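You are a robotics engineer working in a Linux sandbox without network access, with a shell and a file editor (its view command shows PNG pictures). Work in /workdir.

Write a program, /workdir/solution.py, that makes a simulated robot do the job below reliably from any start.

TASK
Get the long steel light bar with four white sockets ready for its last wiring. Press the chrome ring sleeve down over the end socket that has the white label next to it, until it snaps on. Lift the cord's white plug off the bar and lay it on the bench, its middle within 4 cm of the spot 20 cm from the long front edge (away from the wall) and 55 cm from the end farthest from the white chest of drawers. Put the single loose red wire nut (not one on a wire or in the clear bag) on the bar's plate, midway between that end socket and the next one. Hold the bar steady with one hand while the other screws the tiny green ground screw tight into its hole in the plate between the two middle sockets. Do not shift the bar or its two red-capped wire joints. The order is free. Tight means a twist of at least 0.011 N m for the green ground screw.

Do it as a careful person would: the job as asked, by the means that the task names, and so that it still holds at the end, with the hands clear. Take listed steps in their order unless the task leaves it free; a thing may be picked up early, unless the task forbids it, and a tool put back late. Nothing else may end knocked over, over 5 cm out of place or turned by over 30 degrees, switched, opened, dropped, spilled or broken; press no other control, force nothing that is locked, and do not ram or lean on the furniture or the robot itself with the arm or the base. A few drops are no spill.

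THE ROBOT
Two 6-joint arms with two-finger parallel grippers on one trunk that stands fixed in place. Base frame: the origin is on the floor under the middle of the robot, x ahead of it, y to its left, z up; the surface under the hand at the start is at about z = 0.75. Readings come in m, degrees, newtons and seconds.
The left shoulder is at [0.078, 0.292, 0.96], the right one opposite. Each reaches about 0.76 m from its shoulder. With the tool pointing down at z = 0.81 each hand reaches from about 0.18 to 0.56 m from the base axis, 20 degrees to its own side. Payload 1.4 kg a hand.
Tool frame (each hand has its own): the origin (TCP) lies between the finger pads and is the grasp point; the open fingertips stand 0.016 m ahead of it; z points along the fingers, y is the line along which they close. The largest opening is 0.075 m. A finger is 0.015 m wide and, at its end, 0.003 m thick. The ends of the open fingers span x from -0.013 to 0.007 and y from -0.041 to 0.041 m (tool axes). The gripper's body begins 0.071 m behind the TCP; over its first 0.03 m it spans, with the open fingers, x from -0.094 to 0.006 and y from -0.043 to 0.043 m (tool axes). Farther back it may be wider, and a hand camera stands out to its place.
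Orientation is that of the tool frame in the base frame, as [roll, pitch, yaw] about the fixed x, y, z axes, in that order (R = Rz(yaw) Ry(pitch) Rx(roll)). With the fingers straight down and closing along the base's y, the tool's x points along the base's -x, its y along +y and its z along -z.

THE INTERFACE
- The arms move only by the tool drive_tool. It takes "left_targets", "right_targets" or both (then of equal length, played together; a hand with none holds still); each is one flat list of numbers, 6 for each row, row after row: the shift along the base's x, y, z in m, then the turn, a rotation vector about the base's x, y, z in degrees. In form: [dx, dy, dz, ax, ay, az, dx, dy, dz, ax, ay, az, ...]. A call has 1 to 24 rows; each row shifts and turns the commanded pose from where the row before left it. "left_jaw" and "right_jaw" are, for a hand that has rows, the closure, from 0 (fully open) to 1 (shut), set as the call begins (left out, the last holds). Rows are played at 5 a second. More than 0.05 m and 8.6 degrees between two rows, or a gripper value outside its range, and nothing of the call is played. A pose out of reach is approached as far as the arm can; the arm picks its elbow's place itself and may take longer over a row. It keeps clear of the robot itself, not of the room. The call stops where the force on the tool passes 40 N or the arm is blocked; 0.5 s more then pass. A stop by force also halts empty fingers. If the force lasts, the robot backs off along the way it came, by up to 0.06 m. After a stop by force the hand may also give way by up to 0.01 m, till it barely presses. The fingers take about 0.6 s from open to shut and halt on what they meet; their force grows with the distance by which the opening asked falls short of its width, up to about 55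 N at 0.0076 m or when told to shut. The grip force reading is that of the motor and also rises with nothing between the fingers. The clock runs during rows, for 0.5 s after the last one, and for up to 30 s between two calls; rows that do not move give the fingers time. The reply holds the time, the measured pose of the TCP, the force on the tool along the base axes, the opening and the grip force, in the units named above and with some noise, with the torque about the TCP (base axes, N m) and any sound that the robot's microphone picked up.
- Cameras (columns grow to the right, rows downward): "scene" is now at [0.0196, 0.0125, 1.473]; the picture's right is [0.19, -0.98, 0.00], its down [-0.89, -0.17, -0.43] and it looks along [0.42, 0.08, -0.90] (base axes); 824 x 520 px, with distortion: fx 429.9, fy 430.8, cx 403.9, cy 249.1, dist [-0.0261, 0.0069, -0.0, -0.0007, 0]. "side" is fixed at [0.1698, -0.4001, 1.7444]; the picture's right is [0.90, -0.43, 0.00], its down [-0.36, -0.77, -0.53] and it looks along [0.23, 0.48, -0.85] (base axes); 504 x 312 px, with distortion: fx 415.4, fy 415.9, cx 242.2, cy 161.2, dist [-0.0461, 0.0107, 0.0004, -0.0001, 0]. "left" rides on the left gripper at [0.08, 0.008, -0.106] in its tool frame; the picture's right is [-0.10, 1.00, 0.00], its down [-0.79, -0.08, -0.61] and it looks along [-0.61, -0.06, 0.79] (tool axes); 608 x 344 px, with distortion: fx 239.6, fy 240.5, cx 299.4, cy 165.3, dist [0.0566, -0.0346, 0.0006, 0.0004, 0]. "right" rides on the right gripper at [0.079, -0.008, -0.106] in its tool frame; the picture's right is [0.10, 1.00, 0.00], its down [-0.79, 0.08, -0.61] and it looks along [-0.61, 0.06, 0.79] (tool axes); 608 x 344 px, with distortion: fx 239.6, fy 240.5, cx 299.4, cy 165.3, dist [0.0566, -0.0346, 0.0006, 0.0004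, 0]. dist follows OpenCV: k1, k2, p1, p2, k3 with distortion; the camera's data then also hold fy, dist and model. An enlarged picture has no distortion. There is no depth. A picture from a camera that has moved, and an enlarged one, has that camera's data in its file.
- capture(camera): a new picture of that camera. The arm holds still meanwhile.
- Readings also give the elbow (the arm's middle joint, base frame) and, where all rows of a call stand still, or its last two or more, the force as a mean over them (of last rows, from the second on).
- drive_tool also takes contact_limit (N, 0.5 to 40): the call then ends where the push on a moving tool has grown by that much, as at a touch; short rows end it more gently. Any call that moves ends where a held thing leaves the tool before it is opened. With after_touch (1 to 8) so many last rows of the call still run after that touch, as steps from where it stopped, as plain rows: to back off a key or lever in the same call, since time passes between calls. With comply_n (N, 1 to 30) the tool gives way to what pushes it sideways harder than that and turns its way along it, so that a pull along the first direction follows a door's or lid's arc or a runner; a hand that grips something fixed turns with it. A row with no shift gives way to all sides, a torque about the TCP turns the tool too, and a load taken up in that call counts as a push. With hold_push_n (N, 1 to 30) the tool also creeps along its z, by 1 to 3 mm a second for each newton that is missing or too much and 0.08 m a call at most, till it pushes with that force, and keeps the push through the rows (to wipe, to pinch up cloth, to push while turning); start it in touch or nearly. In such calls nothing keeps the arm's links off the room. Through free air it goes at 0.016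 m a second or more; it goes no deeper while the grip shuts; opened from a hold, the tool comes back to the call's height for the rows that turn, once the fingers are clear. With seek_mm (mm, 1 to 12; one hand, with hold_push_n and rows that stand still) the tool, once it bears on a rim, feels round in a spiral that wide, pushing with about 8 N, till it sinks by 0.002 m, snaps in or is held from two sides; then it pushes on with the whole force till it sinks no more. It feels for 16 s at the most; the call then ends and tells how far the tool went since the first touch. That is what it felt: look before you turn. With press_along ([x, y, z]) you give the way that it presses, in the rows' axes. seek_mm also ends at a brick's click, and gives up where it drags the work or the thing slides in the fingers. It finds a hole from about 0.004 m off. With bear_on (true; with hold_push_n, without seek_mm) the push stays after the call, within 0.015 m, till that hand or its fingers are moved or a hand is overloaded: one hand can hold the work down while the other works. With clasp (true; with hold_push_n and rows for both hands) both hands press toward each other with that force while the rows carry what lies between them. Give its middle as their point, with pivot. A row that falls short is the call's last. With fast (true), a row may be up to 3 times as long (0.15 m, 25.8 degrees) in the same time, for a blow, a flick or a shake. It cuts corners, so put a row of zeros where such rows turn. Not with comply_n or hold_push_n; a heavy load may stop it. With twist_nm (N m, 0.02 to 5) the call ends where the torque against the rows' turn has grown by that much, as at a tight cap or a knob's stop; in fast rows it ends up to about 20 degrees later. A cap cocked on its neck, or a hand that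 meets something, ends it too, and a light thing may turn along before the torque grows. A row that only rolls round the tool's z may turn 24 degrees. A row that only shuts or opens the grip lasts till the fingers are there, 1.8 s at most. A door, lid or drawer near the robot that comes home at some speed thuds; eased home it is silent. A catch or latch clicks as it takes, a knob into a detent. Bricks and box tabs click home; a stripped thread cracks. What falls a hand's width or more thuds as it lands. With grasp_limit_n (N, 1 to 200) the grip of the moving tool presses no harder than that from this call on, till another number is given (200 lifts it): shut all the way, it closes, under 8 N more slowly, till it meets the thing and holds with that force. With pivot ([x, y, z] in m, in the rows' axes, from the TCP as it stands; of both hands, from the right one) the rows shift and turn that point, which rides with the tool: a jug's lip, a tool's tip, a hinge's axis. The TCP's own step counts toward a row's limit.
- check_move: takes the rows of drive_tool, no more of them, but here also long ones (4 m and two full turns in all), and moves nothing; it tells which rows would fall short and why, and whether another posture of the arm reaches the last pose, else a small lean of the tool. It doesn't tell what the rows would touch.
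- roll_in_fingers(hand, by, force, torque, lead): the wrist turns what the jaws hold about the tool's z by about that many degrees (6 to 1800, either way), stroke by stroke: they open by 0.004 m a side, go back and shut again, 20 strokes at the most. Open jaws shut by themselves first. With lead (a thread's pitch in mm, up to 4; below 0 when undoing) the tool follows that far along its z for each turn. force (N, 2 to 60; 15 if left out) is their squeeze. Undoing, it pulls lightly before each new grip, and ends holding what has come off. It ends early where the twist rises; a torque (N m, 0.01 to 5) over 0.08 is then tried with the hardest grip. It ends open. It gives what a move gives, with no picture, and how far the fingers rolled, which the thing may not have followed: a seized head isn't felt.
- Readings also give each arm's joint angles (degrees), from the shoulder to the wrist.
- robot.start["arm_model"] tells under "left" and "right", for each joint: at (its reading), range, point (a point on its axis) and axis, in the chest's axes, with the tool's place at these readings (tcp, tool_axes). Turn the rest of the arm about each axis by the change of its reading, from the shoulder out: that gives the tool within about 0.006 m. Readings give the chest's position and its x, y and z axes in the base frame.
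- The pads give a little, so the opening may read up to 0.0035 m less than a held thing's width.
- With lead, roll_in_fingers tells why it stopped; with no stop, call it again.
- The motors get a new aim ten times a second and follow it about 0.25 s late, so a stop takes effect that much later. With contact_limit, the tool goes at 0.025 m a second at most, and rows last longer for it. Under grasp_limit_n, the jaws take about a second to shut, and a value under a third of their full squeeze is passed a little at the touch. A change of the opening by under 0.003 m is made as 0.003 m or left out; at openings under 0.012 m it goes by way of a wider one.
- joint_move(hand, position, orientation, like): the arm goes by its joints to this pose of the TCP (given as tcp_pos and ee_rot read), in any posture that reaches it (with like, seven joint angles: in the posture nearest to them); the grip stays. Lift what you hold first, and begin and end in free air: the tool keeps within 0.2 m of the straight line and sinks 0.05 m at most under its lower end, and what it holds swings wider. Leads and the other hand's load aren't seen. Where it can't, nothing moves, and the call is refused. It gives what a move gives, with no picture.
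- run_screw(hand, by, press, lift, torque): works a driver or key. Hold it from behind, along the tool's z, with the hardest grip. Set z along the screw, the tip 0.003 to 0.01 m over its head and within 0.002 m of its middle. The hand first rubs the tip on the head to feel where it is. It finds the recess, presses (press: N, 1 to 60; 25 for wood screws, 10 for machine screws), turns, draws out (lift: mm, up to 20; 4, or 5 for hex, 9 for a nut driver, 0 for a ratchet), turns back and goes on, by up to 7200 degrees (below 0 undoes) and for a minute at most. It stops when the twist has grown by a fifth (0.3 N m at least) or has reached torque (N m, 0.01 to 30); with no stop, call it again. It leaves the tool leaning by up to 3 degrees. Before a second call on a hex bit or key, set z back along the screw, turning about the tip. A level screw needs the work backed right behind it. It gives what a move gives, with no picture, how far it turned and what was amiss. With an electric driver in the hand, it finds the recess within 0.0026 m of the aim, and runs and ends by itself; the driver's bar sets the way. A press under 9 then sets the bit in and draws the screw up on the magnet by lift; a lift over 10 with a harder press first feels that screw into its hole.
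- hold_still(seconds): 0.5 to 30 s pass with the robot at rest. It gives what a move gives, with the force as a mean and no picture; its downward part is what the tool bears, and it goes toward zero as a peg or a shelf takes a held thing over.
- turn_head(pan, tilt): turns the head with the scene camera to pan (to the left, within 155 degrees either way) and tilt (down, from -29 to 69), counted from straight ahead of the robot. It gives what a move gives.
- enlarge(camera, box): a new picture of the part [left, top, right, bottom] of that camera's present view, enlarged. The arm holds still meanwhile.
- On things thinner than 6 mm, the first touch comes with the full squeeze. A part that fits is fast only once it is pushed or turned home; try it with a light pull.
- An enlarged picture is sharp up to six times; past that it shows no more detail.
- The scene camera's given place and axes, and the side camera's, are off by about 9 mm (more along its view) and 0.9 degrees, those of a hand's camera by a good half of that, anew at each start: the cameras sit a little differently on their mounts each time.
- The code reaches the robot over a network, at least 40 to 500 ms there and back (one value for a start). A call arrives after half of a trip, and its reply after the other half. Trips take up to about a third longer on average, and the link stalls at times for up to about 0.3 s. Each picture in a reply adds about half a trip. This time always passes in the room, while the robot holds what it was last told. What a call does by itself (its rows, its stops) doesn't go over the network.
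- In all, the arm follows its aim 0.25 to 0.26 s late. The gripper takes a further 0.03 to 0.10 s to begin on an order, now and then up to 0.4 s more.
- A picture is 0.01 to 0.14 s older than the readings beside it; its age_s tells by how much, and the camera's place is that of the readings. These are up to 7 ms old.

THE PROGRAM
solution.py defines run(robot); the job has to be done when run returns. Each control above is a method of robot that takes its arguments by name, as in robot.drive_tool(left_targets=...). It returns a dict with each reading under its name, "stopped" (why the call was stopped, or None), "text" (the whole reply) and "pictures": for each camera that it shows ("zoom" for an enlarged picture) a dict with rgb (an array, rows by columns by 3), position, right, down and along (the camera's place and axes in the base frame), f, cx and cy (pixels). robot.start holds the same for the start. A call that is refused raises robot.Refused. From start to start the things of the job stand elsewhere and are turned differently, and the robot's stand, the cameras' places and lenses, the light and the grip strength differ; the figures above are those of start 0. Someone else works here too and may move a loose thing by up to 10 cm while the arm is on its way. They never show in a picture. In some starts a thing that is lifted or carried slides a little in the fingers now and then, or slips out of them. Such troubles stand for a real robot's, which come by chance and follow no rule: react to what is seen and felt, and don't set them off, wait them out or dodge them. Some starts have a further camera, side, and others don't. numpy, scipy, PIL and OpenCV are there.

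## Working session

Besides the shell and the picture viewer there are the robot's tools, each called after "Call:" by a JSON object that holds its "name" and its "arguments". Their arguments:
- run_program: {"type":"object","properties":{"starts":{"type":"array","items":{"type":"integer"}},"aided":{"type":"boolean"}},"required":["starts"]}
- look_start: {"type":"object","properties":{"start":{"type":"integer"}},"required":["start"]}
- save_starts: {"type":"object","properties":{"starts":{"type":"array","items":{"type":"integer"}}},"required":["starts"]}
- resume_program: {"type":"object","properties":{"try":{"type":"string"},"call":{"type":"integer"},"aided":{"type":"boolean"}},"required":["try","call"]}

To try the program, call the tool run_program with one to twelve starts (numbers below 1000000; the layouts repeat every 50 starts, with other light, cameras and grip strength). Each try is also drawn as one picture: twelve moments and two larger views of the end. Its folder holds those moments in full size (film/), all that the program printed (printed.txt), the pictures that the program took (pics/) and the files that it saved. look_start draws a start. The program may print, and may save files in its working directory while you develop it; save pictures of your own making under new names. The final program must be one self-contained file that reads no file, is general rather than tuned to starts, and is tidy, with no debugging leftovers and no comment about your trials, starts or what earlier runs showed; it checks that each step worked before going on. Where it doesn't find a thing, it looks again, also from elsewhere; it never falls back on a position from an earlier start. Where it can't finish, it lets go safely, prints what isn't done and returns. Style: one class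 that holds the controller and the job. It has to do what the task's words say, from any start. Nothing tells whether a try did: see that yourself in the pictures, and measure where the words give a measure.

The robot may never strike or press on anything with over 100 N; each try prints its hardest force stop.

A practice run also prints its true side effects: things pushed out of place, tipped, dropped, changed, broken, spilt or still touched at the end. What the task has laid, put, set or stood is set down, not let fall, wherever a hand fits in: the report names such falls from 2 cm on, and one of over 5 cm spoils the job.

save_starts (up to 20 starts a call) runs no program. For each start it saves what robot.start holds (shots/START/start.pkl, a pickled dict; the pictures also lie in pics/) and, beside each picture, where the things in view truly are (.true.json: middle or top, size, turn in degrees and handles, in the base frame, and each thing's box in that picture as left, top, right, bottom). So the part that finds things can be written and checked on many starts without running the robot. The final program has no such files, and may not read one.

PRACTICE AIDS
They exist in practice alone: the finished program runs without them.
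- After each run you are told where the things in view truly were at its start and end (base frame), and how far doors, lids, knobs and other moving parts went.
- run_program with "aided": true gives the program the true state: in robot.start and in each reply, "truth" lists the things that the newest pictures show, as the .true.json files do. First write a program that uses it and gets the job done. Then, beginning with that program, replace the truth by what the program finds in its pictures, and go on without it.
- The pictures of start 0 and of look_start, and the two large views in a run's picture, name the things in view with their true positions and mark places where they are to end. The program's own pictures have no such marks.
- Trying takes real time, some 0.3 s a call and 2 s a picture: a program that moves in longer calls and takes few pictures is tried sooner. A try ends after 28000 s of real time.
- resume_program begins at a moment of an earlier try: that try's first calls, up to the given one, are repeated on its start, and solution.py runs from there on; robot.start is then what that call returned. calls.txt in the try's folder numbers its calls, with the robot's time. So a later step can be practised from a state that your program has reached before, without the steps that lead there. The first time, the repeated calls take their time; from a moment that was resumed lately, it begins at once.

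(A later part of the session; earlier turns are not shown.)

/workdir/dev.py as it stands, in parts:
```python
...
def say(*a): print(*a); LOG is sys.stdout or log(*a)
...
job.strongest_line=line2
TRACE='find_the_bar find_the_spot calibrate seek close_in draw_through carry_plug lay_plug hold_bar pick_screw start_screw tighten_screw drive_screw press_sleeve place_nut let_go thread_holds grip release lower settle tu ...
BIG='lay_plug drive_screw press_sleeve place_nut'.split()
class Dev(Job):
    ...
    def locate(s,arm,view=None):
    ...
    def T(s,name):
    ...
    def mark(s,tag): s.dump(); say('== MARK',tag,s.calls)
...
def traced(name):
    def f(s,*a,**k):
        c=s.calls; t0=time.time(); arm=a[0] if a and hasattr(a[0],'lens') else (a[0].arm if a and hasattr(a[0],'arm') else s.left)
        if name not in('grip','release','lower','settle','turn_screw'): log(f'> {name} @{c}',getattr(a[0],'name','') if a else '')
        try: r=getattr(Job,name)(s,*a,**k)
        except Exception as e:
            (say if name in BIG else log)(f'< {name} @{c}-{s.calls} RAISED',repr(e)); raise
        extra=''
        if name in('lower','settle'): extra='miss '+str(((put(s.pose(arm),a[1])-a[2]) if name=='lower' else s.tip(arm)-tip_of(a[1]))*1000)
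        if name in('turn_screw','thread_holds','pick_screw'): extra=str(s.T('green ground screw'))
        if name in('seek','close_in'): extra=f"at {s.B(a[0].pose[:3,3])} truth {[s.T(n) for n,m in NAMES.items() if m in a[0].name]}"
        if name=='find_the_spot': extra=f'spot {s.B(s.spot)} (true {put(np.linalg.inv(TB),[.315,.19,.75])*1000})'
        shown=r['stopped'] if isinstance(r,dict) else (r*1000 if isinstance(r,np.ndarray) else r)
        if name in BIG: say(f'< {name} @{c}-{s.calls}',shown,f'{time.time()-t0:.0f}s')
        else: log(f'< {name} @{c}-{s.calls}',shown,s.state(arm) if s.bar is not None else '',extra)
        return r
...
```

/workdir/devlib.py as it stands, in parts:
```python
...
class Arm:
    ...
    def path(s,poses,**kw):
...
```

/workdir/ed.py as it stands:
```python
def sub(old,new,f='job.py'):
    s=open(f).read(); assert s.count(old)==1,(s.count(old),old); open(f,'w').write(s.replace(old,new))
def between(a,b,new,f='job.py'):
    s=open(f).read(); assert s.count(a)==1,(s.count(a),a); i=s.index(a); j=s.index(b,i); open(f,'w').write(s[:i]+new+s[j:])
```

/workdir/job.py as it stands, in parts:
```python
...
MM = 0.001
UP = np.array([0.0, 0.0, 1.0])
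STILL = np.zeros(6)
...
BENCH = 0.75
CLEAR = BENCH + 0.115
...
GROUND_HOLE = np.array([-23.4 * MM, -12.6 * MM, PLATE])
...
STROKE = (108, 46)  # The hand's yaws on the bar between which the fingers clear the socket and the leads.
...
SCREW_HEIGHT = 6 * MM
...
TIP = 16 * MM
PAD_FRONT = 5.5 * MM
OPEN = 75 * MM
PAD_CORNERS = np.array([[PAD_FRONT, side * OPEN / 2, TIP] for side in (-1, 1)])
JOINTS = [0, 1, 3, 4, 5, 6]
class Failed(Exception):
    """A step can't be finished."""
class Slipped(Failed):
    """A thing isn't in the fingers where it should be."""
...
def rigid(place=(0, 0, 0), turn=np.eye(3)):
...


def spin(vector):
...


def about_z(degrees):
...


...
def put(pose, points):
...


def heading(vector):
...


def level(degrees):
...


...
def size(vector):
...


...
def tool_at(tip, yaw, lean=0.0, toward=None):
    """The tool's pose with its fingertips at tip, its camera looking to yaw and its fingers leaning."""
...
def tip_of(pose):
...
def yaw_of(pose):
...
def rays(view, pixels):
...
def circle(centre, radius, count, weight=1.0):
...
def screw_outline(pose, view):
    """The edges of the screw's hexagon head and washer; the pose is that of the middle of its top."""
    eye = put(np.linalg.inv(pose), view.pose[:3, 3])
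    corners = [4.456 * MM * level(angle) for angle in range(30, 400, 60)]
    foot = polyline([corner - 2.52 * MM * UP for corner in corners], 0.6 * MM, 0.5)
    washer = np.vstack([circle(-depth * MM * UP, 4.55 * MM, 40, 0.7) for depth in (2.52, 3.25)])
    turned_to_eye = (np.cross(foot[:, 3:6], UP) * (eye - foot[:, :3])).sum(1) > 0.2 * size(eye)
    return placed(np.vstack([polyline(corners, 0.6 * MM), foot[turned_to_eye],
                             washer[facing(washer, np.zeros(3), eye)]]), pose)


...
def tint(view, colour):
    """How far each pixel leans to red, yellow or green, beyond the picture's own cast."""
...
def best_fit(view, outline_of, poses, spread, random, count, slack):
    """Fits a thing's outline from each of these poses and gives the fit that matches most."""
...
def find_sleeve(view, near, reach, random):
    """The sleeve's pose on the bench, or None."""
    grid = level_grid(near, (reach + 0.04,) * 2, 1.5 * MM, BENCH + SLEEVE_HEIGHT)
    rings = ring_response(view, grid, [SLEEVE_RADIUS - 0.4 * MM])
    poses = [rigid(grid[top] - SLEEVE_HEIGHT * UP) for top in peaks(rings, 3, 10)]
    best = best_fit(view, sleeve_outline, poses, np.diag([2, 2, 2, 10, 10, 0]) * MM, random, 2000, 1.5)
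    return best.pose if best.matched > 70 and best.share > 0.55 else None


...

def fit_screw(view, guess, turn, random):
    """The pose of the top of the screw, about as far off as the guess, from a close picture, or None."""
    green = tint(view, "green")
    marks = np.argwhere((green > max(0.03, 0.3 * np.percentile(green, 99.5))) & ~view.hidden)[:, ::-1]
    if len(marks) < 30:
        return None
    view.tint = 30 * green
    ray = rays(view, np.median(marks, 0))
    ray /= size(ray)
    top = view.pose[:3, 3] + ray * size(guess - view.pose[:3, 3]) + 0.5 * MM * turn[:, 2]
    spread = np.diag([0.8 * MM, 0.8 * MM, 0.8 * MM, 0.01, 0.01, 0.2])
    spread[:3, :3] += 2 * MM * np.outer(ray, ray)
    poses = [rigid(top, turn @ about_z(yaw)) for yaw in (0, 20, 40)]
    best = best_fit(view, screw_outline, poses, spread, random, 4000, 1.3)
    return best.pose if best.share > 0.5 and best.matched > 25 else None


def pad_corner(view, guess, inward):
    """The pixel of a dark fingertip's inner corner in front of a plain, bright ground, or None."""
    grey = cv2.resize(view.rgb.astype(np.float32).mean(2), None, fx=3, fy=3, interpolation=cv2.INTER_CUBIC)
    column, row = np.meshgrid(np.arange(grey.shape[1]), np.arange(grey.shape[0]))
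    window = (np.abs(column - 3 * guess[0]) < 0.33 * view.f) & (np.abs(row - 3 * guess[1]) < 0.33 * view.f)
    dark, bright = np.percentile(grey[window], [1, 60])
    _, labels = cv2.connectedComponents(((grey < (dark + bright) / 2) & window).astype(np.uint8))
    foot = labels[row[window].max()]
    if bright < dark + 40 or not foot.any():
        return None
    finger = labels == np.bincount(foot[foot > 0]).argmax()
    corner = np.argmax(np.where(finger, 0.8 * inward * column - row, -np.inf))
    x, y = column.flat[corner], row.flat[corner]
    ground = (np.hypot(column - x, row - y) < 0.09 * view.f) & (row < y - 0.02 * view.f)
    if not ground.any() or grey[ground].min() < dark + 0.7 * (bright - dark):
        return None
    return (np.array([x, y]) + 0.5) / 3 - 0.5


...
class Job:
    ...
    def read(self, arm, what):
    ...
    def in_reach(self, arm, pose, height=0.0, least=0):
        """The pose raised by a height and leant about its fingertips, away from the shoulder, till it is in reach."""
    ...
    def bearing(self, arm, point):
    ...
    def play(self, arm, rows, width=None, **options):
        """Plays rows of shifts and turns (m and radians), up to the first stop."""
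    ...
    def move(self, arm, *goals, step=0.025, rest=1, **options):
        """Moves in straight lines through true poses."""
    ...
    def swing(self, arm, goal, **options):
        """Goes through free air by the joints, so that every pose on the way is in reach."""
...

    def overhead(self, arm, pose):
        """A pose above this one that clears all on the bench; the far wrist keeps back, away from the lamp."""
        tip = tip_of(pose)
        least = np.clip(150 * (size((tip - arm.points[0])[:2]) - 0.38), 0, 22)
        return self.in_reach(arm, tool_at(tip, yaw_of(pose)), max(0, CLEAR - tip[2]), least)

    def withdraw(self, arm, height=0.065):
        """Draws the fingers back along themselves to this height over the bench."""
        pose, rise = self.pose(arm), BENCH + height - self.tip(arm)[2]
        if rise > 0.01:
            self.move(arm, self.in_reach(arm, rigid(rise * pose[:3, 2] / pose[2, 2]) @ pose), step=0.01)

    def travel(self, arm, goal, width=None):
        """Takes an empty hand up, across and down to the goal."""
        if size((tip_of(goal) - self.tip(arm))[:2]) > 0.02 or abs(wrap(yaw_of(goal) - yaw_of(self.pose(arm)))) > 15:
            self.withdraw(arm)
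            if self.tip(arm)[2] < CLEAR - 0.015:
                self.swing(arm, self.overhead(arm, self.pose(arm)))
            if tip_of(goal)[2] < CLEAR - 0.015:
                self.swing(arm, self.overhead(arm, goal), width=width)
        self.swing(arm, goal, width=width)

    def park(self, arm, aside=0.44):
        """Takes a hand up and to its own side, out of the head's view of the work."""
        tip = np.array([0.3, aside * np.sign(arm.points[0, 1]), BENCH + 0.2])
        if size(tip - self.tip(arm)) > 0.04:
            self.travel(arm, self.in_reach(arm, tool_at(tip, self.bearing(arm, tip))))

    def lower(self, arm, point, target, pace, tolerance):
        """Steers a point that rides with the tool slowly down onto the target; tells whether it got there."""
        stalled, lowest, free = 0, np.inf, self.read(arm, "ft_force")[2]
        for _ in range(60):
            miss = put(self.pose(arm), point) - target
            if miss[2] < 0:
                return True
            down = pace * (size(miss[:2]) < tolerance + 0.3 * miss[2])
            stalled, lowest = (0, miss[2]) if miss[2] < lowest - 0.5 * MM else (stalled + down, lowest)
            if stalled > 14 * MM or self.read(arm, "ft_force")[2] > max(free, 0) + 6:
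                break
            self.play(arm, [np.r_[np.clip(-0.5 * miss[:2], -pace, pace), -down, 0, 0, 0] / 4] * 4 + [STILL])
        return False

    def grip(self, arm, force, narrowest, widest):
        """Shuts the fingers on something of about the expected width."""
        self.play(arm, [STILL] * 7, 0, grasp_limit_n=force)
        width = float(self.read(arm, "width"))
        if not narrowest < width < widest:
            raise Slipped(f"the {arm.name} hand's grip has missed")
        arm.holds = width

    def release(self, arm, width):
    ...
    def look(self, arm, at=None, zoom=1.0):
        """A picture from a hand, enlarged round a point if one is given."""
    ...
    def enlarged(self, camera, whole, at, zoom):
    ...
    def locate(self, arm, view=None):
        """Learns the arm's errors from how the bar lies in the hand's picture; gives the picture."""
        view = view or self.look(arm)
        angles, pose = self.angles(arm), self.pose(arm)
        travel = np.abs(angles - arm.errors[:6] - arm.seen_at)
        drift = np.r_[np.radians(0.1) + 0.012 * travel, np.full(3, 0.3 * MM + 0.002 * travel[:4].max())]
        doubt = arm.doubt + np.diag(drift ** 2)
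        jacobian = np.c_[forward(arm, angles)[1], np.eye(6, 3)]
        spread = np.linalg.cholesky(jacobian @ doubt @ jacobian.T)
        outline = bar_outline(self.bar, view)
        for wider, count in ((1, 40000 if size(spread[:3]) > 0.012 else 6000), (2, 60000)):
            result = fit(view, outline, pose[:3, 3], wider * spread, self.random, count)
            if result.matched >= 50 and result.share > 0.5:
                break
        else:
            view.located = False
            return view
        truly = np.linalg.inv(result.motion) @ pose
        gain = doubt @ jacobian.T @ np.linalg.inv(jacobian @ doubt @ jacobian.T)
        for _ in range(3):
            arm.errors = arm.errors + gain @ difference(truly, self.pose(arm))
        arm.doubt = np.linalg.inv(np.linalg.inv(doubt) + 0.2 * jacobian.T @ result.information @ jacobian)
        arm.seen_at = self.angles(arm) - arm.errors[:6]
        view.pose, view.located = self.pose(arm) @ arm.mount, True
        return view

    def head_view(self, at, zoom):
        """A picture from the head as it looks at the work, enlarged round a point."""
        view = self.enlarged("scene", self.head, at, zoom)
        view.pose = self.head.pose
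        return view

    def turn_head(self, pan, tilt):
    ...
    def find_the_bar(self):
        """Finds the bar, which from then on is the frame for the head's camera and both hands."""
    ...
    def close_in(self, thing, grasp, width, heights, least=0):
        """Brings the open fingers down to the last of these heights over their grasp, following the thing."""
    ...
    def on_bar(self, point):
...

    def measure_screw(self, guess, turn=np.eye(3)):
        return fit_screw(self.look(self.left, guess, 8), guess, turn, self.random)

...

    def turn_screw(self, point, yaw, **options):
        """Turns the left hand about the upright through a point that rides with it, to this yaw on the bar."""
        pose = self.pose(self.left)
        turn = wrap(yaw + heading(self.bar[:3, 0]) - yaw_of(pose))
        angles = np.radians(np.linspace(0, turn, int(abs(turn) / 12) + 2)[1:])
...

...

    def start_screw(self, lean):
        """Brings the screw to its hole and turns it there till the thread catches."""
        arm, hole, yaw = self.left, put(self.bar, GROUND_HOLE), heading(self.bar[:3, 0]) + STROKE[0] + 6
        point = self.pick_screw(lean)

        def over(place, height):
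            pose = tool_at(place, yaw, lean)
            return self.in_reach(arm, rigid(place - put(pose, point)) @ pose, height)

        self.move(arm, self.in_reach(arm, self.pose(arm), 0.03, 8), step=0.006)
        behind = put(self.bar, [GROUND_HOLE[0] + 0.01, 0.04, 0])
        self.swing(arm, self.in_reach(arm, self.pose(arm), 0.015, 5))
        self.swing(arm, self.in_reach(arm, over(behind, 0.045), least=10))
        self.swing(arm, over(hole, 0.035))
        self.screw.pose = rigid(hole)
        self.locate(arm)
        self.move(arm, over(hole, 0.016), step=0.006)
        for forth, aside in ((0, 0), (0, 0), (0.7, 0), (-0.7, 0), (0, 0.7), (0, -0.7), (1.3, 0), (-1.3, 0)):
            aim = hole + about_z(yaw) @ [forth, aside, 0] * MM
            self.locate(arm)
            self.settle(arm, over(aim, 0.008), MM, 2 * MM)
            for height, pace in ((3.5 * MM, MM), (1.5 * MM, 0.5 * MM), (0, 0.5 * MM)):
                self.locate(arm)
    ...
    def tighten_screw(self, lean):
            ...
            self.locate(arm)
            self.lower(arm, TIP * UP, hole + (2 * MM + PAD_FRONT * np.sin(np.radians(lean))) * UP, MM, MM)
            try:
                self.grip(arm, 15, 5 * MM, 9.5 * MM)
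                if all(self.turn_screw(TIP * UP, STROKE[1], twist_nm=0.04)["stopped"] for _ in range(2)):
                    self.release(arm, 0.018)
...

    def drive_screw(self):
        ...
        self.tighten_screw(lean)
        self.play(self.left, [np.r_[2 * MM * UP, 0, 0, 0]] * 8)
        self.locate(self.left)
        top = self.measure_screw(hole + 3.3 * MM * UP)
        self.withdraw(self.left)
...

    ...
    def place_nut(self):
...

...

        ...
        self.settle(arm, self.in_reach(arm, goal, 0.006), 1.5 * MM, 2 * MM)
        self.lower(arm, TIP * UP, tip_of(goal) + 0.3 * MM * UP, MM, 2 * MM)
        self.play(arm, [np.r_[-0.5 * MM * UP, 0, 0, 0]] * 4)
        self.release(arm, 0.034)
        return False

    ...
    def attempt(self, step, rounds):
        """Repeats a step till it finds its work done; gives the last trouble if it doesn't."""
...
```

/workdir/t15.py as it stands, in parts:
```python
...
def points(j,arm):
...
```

```bash
cd /workdir; python - <<'E'
from ed import *
sub("corners = [4.456 * MM * level(angle)","corners = [4.355 * MM * level(angle)")
sub("corner - 2.52 * MM * UP for corner","corner - 2.46 * MM * UP for corner")
sub("circle(-depth * MM * UP, 4.55 * MM, 40, 0.7) for depth in (2.52, 3.25)","circle(-depth * MM * UP, 4.45 * MM, 40, 0.7) for depth in (2.46, 3.18)")
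sub("best.matched > 70 and best.share > 0.55 else None","best.matched > 70 and best.share > 0.44 else None")
sub("result.matched >= 50 and result.share > 0.5:","result.matched >= 50 and result.share > 0.42:")
sub("""PAD_FRONT = 5.5 * MM
""","""PAD_FRONT = 5.5 * MM
PINCH = np.array([1.5 * MM, 0, TIP])
""")
between("    def overhead(self, arm, pose):","    def travel(self, arm, goal",'''    def overhead(self, arm, pose):
        """A pose near this one that clears all on the bench and keeps the wrist away from the lamp at its back."""
        tip = tip_of(pose)
        if self.bar is not None:
            tip = tip - max(0, self.on_bar(tip)[1] + 0.01) * level(self.bearing(arm, tip))
        least = np.clip(150 * (size((tip - arm.points[0])[:2]) - 0.36), 0, 22)
        return self.in_reach(arm, tool_at(tip, yaw_of(pose)), max(0, CLEAR - tip[2]), least)

    def rise(self, arm, by):
        """Steers the fingertips straight up, out of touch."""
        start = self.tip(arm)
        for _ in range(16):
            way = self.tip(arm) - start
            if way[2] > by:
                return
            self.play(arm, [np.r_[np.clip(-0.5 * way[:2], -2 * MM, 2 * MM), 4 * MM, 0, 0, 0] / 4] * 4 + [STILL])
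        raise Failed(f"the {arm.name} hand doesn't come free")

    def withdraw(self, arm, height=0.062):
        """Takes the fingertips up to about this height over the bench, drawing the wrist back on the way."""
        if self.tip(arm)[2] < BENCH + min(0.035, height - 0.012):
            self.rise(arm, 5 * MM)
        start = self.pose(arm)
        rise = BENCH + height - tip_of(start)[2]
        for _ in range(3):
            if self.tip(arm)[2] < BENCH + height - 0.008:
                self.move(arm, self.in_reach(arm, start, rise, 120 * rise), step=0.008)

''')
between("    def lower(self, arm, point","    def grip(self, arm, force",'''    def lower(self, arm, point, target, pace, tolerance):
        """Steers a point that rides with the tool slowly down to the target or to a touch; gives its height then."""
        miss = put(self.pose(arm), point) - target
        slack, first, free = 15 * MM, miss[2], max(0, self.read(arm, "ft_force")[2])
        for _ in range(60):
            if miss[2] < 0 or slack < 0 or self.read(arm, "ft_force")[2] > free + 6:
                break
            down = pace * (size(miss[:2]) < tolerance + 0.3 * miss[2])
            self.play(arm, [np.r_[np.clip(-0.5 * miss[:2], -pace, pace), -down, 0, 0, 0] / 4] * 4 + [STILL])
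            before, miss = miss, put(self.pose(arm), point) - target
            slack += before[2] - miss[2] - down
            if miss[2] < first - 2 * MM:
                slack, first = 8 * MM, miss[2]
        return miss[2]

''')
sub('''        """A picture from the head as it looks at the work, enlarged round a point."""
        view = self.enlarged("scene", self.head, at, zoom)
        view.pose = self.head.pose
        return view
''','''        """A picture from the head as it looks at the work, enlarged round a point and set right by the bar."""
        view = self.enlarged("scene", self.head, at, zoom)
        view.pose = self.head.pose
        if self.bar is not None:
            best = best_fit(view, bar_outline, [self.bar], np.diag([3, 3, 0, 0, 0, 8]) * MM, self.random, 4000, 1)
            if best.matched > 100 and best.share > 0.5:
                view.pose = np.linalg.inv(best.motion) @ view.pose
        return view
''')
between("def fit_screw(view, guess, turn, random):","def pad_corner(",'''def fit_screw(view, guess, spread, random):
    """The pose of the top of the screw, leaning like the guess and about as far off, from a close picture, or None."""
    green = tint(view, "green")
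    marks = np.argwhere((green > max(0.03, 0.3 * np.percentile(green, 99.5))) & ~view.hidden)[:, ::-1]
    if len(marks) < 30:
        return None
    view.tint = 30 * green
    ray = rays(view, np.median(marks, 0))
    ray /= size(ray)
    top = view.pose[:3, 3] + ray * size(guess[:3, 3] - view.pose[:3, 3]) + 0.5 * MM * guess[:3, 2]
    twists = np.diag([0.8 * MM, 0.8 * MM, 0.8 * MM, spread.lean, spread.lean, 0.2])
    twists[:3, :3] += spread.depth * np.outer(ray, ray)
    poses = [rigid(top, guess[:3, :3] @ about_z(yaw)) for yaw in (0, 20, 40)]
    best = best_fit(view, screw_outline, poses, twists, random, 4000, 1.3)
    return best.pose if best.share > 0.5 and best.matched > 25 else None


'''.replace("guess, spread, random","guess, depth, lean, random").replace("spread.lean","lean").replace("spread.depth","depth").replace("twists","spread"))
between("    def measure_screw(self","    def turn_screw(",'''    def measure_screw(self, guess, depth=2 * MM, lean=0.01):
        """The pose of the screw's top near a guess, which may be so far off in depth and lean, or None."""
        return fit_screw(self.look(self.left, guess[:3, 3], 8), guess, depth, lean, self.random)

    def pick_screw(self, lean):
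        """Takes the standing screw by its head; gives the pose of its top in the tool's frame."""
        arm = self.left

        def grasp(screw):
            place = screw[:3, 3] - 2.7 * MM * UP
            pose = self.in_reach(arm, tool_at(place, self.bearing(arm, place) - 105, lean), least=5)
            return rigid(place - put(pose, PINCH)) @ pose

        self.close_in(self.screw, grasp, 0.016, (0.052, 0.02, 0.008), least=12)
        for _ in range(8):
            seen = self.measure_screw(rigid(self.screw.pose[:3, 3]))
            if seen is None:
                raise Slipped("the screw isn't standing between the fingers")
            self.screw.pose = seen
            target = put(grasp(seen), PINCH)
            miss = put(self.pose(arm), PINCH) - target
            if abs(miss[2]) < 1.2 * MM and size(miss[:2]) < 1.8 * MM:
                break
            if miss[2] < 1.2 * MM:
                self.rise(arm, 3 * MM)
            self.lower(arm, PINCH, target + 0.8 * MM * UP, 0.7 * MM, 0.6 * MM)
            self.play(arm, [STILL] * 6)
        self.grip(arm, 30, 5 * MM, 9.5 * MM)
        held = np.linalg.inv(self.pose(arm)) @ self.screw.pose
        return rigid(held[:3, 3] * [1, 0, 1], spin([0, np.arctan2(held[0, 2], held[2, 2]), 0]))

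''')
between("    def start_screw(self, lean):","        for forth, aside in",'''    def start_screw(self, lean):
        """Brings the screw to its hole and turns it there till the thread catches."""
        arm, hole, yaw = self.left, put(self.bar, GROUND_HOLE), heading(self.bar[:3, 0]) + STROKE[0] + 6
        held = self.pick_screw(lean)
        point = put(held, -SCREW_HEIGHT * UP)

        def over(place, height):
            pose = tool_at(place, yaw, lean)
            return self.in_reach(arm, rigid(place - put(pose, point)) @ pose, height)

        self.withdraw(arm, 0.034)
        seen = self.measure_screw(self.pose(arm) @ held, 0, 0.1)
        behind = put(self.bar, [GROUND_HOLE[0] + 0.01, 0.045, 0])
        self.swing(arm, self.in_reach(arm, over(behind, 0.032), least=8))
        self.withdraw(arm, 0.036)
        self.swing(arm, over(hole, 0.028))
        self.screw.pose = rigid(hole)
        self.locate(arm)
        self.move(arm, over(hole, 0.016), step=0.006)
        seen = self.measure_screw(self.pose(arm) @ held, 0, 0.1)
''')
sub("""            self.lower(arm, TIP * UP, hole + (2 * MM + PAD_FRONT * np.sin(np.radians(lean))) * UP, MM, MM)""",
"""            self.lower(arm, PINCH, hole + (1.8 + 4 * np.sin(np.radians(lean))) * MM * UP, MM, MM)""")
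sub("self.turn_screw(TIP * UP, STROKE[1], twist_nm=0.04)","self.turn_screw(PINCH, STROKE[1], twist_nm=0.04)")
sub("top = self.measure_screw(hole + 3.3 * MM * UP)","top = self.measure_screw(rigid(hole + 3.2 * MM * UP))")
sub("""        self.play(self.left, [np.r_[2 * MM * UP, 0, 0, 0]] * 8)
""","""        self.rise(self.left, 5 * MM)
""")
sub("""        self.play(arm, [np.r_[-0.5 * MM * UP, 0, 0, 0]] * 4)
        self.release(arm, 0.034)""","""        self.release(arm, 0.034)""")
sub("self.lower(arm, TIP * UP, tip_of(goal) + 0.3 * MM * UP, MM, 2 * MM)","self.lower(arm, TIP * UP, tip_of(goal) - 0.5 * MM * UP, MM, 2 * MM)")
sub("""        if name in('turn_screw','thread_holds','pick_screw'): extra=str(s.T('green ground screw'))""",
"""        if name in('turn_screw','thread_holds','pick_screw'): extra=str(s.T('green ground screw'))
        if name=='measure_screw' and r is not None:
            h=np.linalg.inv(s.pose(arm))@r; extra=f"in tool {h[:3,3]*1000} pitch {np.degrees(np.arctan2(h[0,2],-h[2,2])):.0f} roll {np.degrees(np.arcsin(h[1,2])):.0f} truth {s.T('green ground screw')}"; r0=r
        if name=='pick_screw': extra+=f' held {r[:3,3]*1000} pitch {np.degrees(np.arctan2(r[0,2],-r[2,2])):.0f}'""",'dev.py')
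sub("(r*1000 if isinstance(r,np.ndarray) else r)","('' if isinstance(r,np.ndarray) else round(r*1000,1) if isinstance(r,float) else r)",'dev.py')
sub("grip release lower settle turn_screw'.split()","grip release lower settle turn_screw measure_screw rise withdraw'.split()",'dev.py')
sub("if name not in('grip','release','lower','settle','turn_screw'):","if name not in('grip','release','lower','settle','turn_screw','measure_screw','rise','withdraw'):",'dev.py')
E
cat > solution.py <<'E'
import sys
sys.path.insert(0,'/workdir')
from dev import *
def run(robot):
    j=Dev(robot); j.find_the_bar(); say(j.attempt(j.lay_plug,4)); j.mark('plug')
    say(j.attempt(j.drive_screw,1)); j.mark('screw')
    for a in (j.left,j.right): j.park(a)
E
python -c "import dev"
```

```text
(no output)
```

Call:
{"name": "run_program", "arguments": {"starts": [2,3,4,6], "aided": true}}

```text
start 2: the program ran to its end; ended at 1107 s after 630 calls; force stops 0; side effects: none; picture: runs/039_start2/film.png
truly, at the start (base frame, m): fourth lampholder middle [0.529, -0.197, 0.767], turned to 0.0 degrees (shut -2.0, open 2.0); extension cord plug middle [0.506, -0.088, 0.76], turned -121.0 degrees; bench top top [0.46, -0.16, 0.75], turned -90.0 degrees; spare wire nut middle [0.344, -0.197, 0.762], turned 1.0 degrees; light bar last gap top [0.514, -0.126, 0.752], turned -84.0 degrees; vanity light bar middle [0.507, 0.019, 0.76], turned -84.0 degrees; wire nut middle [0.428, 0.018, 0.757], turned -127.0 degrees; wire nut middle [0.418, -0.006, 0.757], turned -152.0 degrees; black wire splice middle [0.437, 0.012, 0.757], turned -127.0 degrees; split cord end middle [0.438, -0.112, 0.752], turned -90.0 degrees; extension cord middle [0.442, -0.112, 0.754]; white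 wire splice middle [0.423, -0.015, 0.757], turned -152.0 degrees; second lampholder middle [0.499, 0.092, 0.767], turned to 0.0 degrees (shut -2.0, open 2.0); neutral cord tail middle [0.431, -0.065, 0.753]; live cord tail middle [0.447, -0.049, 0.753]; white lead middle [0.494, -0.034, 0.78]
truly, at the end (base frame, m): fourth lampholder middle [0.535, -0.193, 0.767], turned to 0.0 degrees (shut -2.0, open 2.0); extension cord plug middle [0.307, 0.147, 0.758], turned 143.0 degrees; bench top top [0.46, -0.16, 0.75], turned -90.0 degrees; spare wire nut middle [0.344, -0.197, 0.762], turned 1.0 degrees; light bar last gap top [0.518, -0.122, 0.752], turned -83.0 degrees; vanity light bar middle [0.509, 0.023, 0.76], turned -83.0 degrees; globe bulb middle [0.473, 0.401, 0.791], turned -92.0 degrees; blister pack lid middle [0.509, 0.371, 0.812], turned -2.0 degrees; globe bulb middle [0.509, 0.341, 0.791], turned 88.0 degrees; bulb blister pack middle [0.509, 0.371, 0.771], turned -2.0 degrees; first lampholder middle [0.484, 0.239, 0.767], turned to 0.0 degrees (shut -2.0, open 2.0); outlet tester middle [0.578, -0.491, 0.763], turned -107.0 degrees; plug-in lampholder middle [0.49, -0.695, 0.803], turned -90.0 degrees; chrome socket sleeve middle [0.57, -0.3, 0.761], turned -90.0 degrees; battery cap middle [0.574, -0.577, 0.759], turned 99.0 degrees; desk lamp swivel middle [0.676, 0.452, 1.062], turned to 3.1 degrees (shut -60.0, open 60.0)
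truly, parts that move: fourth lampholder turns from -2 (shut) to 2 (open) degrees: 0 at the start, 0 to 0 on the way, 0 at the end; second lampholder turns from -2 (shut) to 2 (open) degrees: 0 at the start, 0 to 0 on the way, 0 at the end; first lampholder turns from -2 (shut) to 2 (open) degrees: 0 at the start, 0 to 0 on the way, 0 at the end; reset button slides from 0 (shut) to 3 (open) mm: -0 at the start, -0 to -0 on the way, -0 at the end; desk lamp swivel turns from -60 (shut) to 60 (open) degrees: 0 at the start, 0 to 3.1 on the way, 3.1 at the end; third lampholder turns from -2 (shut) to 2 (open) degrees: 0 at the start, 0 to 0 on the way, 0 at the end
< lay_plug @5-38 False 93s
< lay_plug @38-93 False 133s
< lay_plug @93-102 True 18s
None
== MARK plug 102
< drive_screw @102-625 False 1144s
it doesn't end up where it belongs
== MARK screw 625

start 3: the program ran to its end; ended at 1301 s after 644 calls; force stops 0; side effects: none; picture: runs/039_start3/film.png
truly, at the start (base frame, m): fourth lampholder middle [0.529, -0.147, 0.767], turned to 0.0 degrees (shut -2.0, open 2.0); extension cord plug middle [0.506, -0.038, 0.76], turned -121.0 degrees; bench top top [0.46, -0.11, 0.75], turned -90.0 degrees; spare wire nut middle [0.358, -0.112, 0.762], turned 26.0 degrees; light bar last gap top [0.514, -0.076, 0.752], turned -84.0 degrees; vanity light bar middle [0.507, 0.069, 0.76], turned -84.0 degrees; wire nut middle [0.418, 0.044, 0.757], turned -152.0 degrees; wire nut middle [0.428, 0.068, 0.757], turned -127.0 degrees; neutral cord tail middle [0.431, -0.015, 0.753]; live cord tail middle [0.447, 0.001, 0.753]; white lead middle [0.494, 0.016, 0.78]; black lead middle [0.501, 0.012, 0.784]; plug-in lampholder middle [0.49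, -0.645, 0.803], turned -90.0 degrees; second lampholder middle [0.499, 0.142, 0.767], turned to 0.0 degrees (shut -2.0, open 2.0); split cord end middle [0.438, -0.062, 0.752], turned -90.0 degrees; extension cord middle [0.442, -0.062, 0.754]
truly, at the end (base frame, m): fourth lampholder middle [0.537, -0.142, 0.767], turned to -0.0 degrees (shut -2.0, open 2.0); extension cord plug middle [0.307, 0.192, 0.758], turned 147.0 degrees; bench top top [0.46, -0.11, 0.75], turned -90.0 degrees; spare wire nut middle [0.358, -0.112, 0.762], turned 26.0 degrees; light bar last gap top [0.521, -0.071, 0.752], turned -84.0 degrees; vanity light bar middle [0.514, 0.074, 0.76], turned -84.0 degrees; globe bulb middle [0.473, 0.451, 0.791], turned -92.0 degrees; blister pack lid middle [0.509, 0.421, 0.812], turned -2.0 degrees; globe bulb middle [0.509, 0.391, 0.791], turned 88.0 degrees; bulb blister pack middle [0.509, 0.421, 0.771], turned -2.0 degrees; first lampholder middle [0.49, 0.29, 0.767], turned to -0.0 degrees (shut -2.0, open 2.0); outlet tester middle [0.578, -0.441, 0.763], turned -107.0 degrees; battery cap middle [0.574, -0.527, 0.759], turned 99.0 degrees; voltage pen middle [0.585, -0.6, 0.759], turned 99.0 degrees; chrome socket sleeve middle [0.57, -0.25, 0.761], turned -90.0 degrees; desk lamp swivel middle [0.676, 0.502, 1.062], turned to 1.3 degrees (shut -60.0, open 60.0)
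truly, parts that move: fourth lampholder turns from -2 (shut) to 2 (open) degrees: 0 at the start, 0 to 0 on the way, -0 at the end; second lampholder turns from -2 (shut) to 2 (open) degrees: 0 at the start, 0 to 0 on the way, -0 at the end; first lampholder turns from -2 (shut) to 2 (open) degrees: 0 at the start, 0 to 0 on the way, -0 at the end; reset button slides from 0 (shut) to 3 (open) mm: -0 at the start, -0 to -0 on the way, -0 at the end; desk lamp arm turns from 0 (shut) to 40 (open) degrees: -0 at the start, -0 to -0 on the way, -0 at the end; desk lamp swivel turns from -60 (shut) to 60 (open) degrees: 0 at the start, 0 to 1.3 on the way, 1.3 at the end; third lampholder turns from -2 (shut) to 2 (open) degrees: 0 at the start, 0 to 0 on the way, -0 at the end
< lay_plug @5-37 False 99s
< lay_plug @37-77 False 112s
< lay_plug @77-86 True 21s
None
== MARK plug 86
< drive_screw @86-639 False 1341s
it doesn't end up where it belongs
== MARK screw 639

start 4: the program ran to its end; ended at 390 s after 166 calls; force stops 0; side effects: ground screw tipped; picture: runs/039_start4/film.png
truly, at the start (base frame, m): fourth lampholder middle [0.579, -0.147, 0.767], turned to 0.0 degrees (shut -2.0, open 2.0); extension cord plug middle [0.556, -0.038, 0.76], turned -121.0 degrees; bench top top [0.51, -0.11, 0.75], turned -90.0 degrees; spare wire nut middle [0.403, -0.124, 0.762], turned 21.0 degrees; light bar last gap top [0.564, -0.076, 0.752], turned -84.0 degrees; vanity light bar middle [0.557, 0.069, 0.76], turned -84.0 degrees; wire nut middle [0.478, 0.068, 0.757], turned -127.0 degrees; wire nut middle [0.468, 0.044, 0.757], turned -152.0 degrees; black wire splice middle [0.487, 0.062, 0.757], turned -127.0 degrees; white wire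 splice middle [0.473, 0.035, 0.757], turned -152.0 degrees; second lampholder middle [0.549, 0.142, 0.767], turned to 0.0 degrees (shut -2.0, open 2.0); live cord tail middle [0.497, 0.001, 0.753]; white lead middle [0.544, 0.016, 0.78]; neutral cord tail middle [0.481, -0.015, 0.753]; split cord end middle [0.488, -0.062, 0.752], turned -90.0 degrees; extension cord middle [0.492, -0.062, 0.754]
truly, at the end (base frame, m): fourth lampholder middle [0.58, -0.147, 0.767], turned to 0.0 degrees (shut -2.0, open 2.0); extension cord plug middle [0.357, 0.204, 0.758], turned 146.0 degrees; bench top top [0.51, -0.11, 0.75], turned -90.0 degrees; spare wire nut middle [0.403, -0.124, 0.762], turned 21.0 degrees; light bar last gap top [0.564, -0.075, 0.752], turned -84.0 degrees; vanity light bar middle [0.557, 0.07, 0.76], turned -84.0 degrees; globe bulb middle [0.523, 0.451, 0.791], turned -92.0 degrees; blister pack lid middle [0.559, 0.421, 0.812], turned -2.0 degrees; globe bulb middle [0.559, 0.391, 0.791], turned 88.0 degrees; bulb blister pack middle [0.559, 0.421, 0.771], turned -2.0 degrees; first lampholder middle [0.534, 0.286, 0.767], turned to 0.0 degrees (shut -2.0, open 2.0); plug-in lampholder middle [0.54, -0.645, 0.803], turned -90.0 degrees; outlet tester middle [0.628, -0.441, 0.763], turned -107.0 degrees; battery cap middle [0.624, -0.527, 0.759], turned 99.0 degrees; chrome socket sleeve middle [0.62, -0.25, 0.761], turned -90.0 degrees; voltage pen middle [0.635, -0.6, 0.759], turned 99.0 degrees
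truly, parts that move: fourth lampholder turns from -2 (shut) to 2 (open) degrees: 0 at the start, 0 to 0 on the way, 0 at the end; second lampholder turns from -2 (shut) to 2 (open) degrees: 0 at the start, 0 to 0 on the way, 0 at the end; first lampholder turns from -2 (shut) to 2 (open) degrees: 0 at the start, 0 to 0 on the way, 0 at the end; third lampholder turns from -2 (shut) to 2 (open) degrees: 0 at the start, 0 to 0 on the way, 0 at the end
< lay_plug @5-38 False 108s
< lay_plug @38-75 False 114s
< lay_plug @75-85 True 24s
None
== MARK plug 85
< drive_screw @85-142 RAISED Slipped("the left hand's grip has missed")
the left hand's grip has missed
== MARK screw 160

start 6: the program ran to its end; ended at 1666 s after 846 calls; force stops 0; side effects: ground screw tipped; picture: runs/039_start6/film.png
truly, at the start (base frame, m): fourth lampholder middle [0.579, -0.097, 0.767], turned to 0.0 degrees (shut -2.0, open 2.0); extension cord plug middle [0.556, 0.012, 0.76], turned -121.0 degrees; bench top top [0.51, -0.06, 0.75], turned -90.0 degrees; spare wire nut middle [0.375, -0.027, 0.762], turned 57.0 degrees; light bar last gap top [0.564, -0.026, 0.752], turned -84.0 degrees; vanity light bar middle [0.557, 0.119, 0.76], turned -84.0 degrees; wire nut middle [0.478, 0.118, 0.757], turned -127.0 degrees; wire nut middle [0.468, 0.094, 0.757], turned -152.0 degrees; black wire splice middle [0.487, 0.112, 0.757], turned -127.0 degrees; white wire splice middle [0.473, 0.085, 0.757], turned -152.0 degrees; second lampholder middle [0.549, 0.192, 0.767], turned to 0.0 degrees (shut -2.0, open 2.0); neutral cord tail middle [0.481, 0.035, 0.753]; live cord tail middle [0.497, 0.051, 0.753]; white lead middle [0.544, 0.066, 0.78]; split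 cord end middle [0.488, -0.012, 0.752], turned -90.0 degrees; black lead middle [0.551, 0.062, 0.784]
truly, at the end (base frame, m): fourth lampholder middle [0.585, -0.092, 0.767], turned to 0.0 degrees (shut -2.0, open 2.0); extension cord plug middle [0.357, 0.244, 0.758], turned 157.0 degrees; bench top top [0.51, -0.06, 0.75], turned -90.0 degrees; spare wire nut middle [0.375, -0.027, 0.762], turned 57.0 degrees; light bar last gap top [0.569, -0.021, 0.752], turned -83.0 degrees; vanity light bar middle [0.56, 0.124, 0.76], turned -83.0 degrees; globe bulb middle [0.523, 0.501, 0.791], turned -92.0 degrees; blister pack lid middle [0.559, 0.471, 0.812], turned -2.0 degrees; globe bulb middle [0.559, 0.441, 0.791], turned 88.0 degrees; bulb blister pack middle [0.559, 0.471, 0.771], turned -2.0 degrees; first lampholder middle [0.535, 0.34, 0.767], turned to 0.0 degrees (shut -2.0, open 2.0); plug-in lampholder middle [0.54, -0.595, 0.803], turned -90.0 degrees; reset button middle [0.53, -0.634, 0.792], slid to -0.0 (shut 0.0, open 0.003); battery cap middle [0.624, -0.477, 0.759], turned 99.0 degrees; power block switch middle [0.54, -0.692, 0.794], turned to -12.0 degrees (shut -12.0, open 12.0); outlet tester middle [0.628, -0.391, 0.763], turned -107.0 degrees
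truly, parts that move: fourth lampholder turns from -2 (shut) to 2 (open) degrees: 0 at the start, 0 to 0 on the way, 0 at the end; second lampholder turns from -2 (shut) to 2 (open) degrees: 0 at the start, 0 to 0 on the way, 0 at the end; first lampholder turns from -2 (shut) to 2 (open) degrees: 0 at the start, 0 to 0 on the way, 0 at the end; power block switch turns from -12 (shut) to 12 (open) degrees: -12 at the start, -12 to -12 on the way, -12 at the end; third lampholder turns from -2 (shut) to 2 (open) degrees: 0 at the start, 0 to 0 on the way, 0 at the end; reset button slides from 0 (shut) to 3 (open) mm: -0 at the start, -0 to -0 on the way, -0 at the end
< lay_plug @5-40 False 105s
< lay_plug @40-80 False 114s
< lay_plug @80-90 True 27s
None
== MARK plug 90
< drive_screw @90-821 RAISED Slipped("the left hand's grip has missed")
the left hand's grip has missed
== MARK screw 841
```

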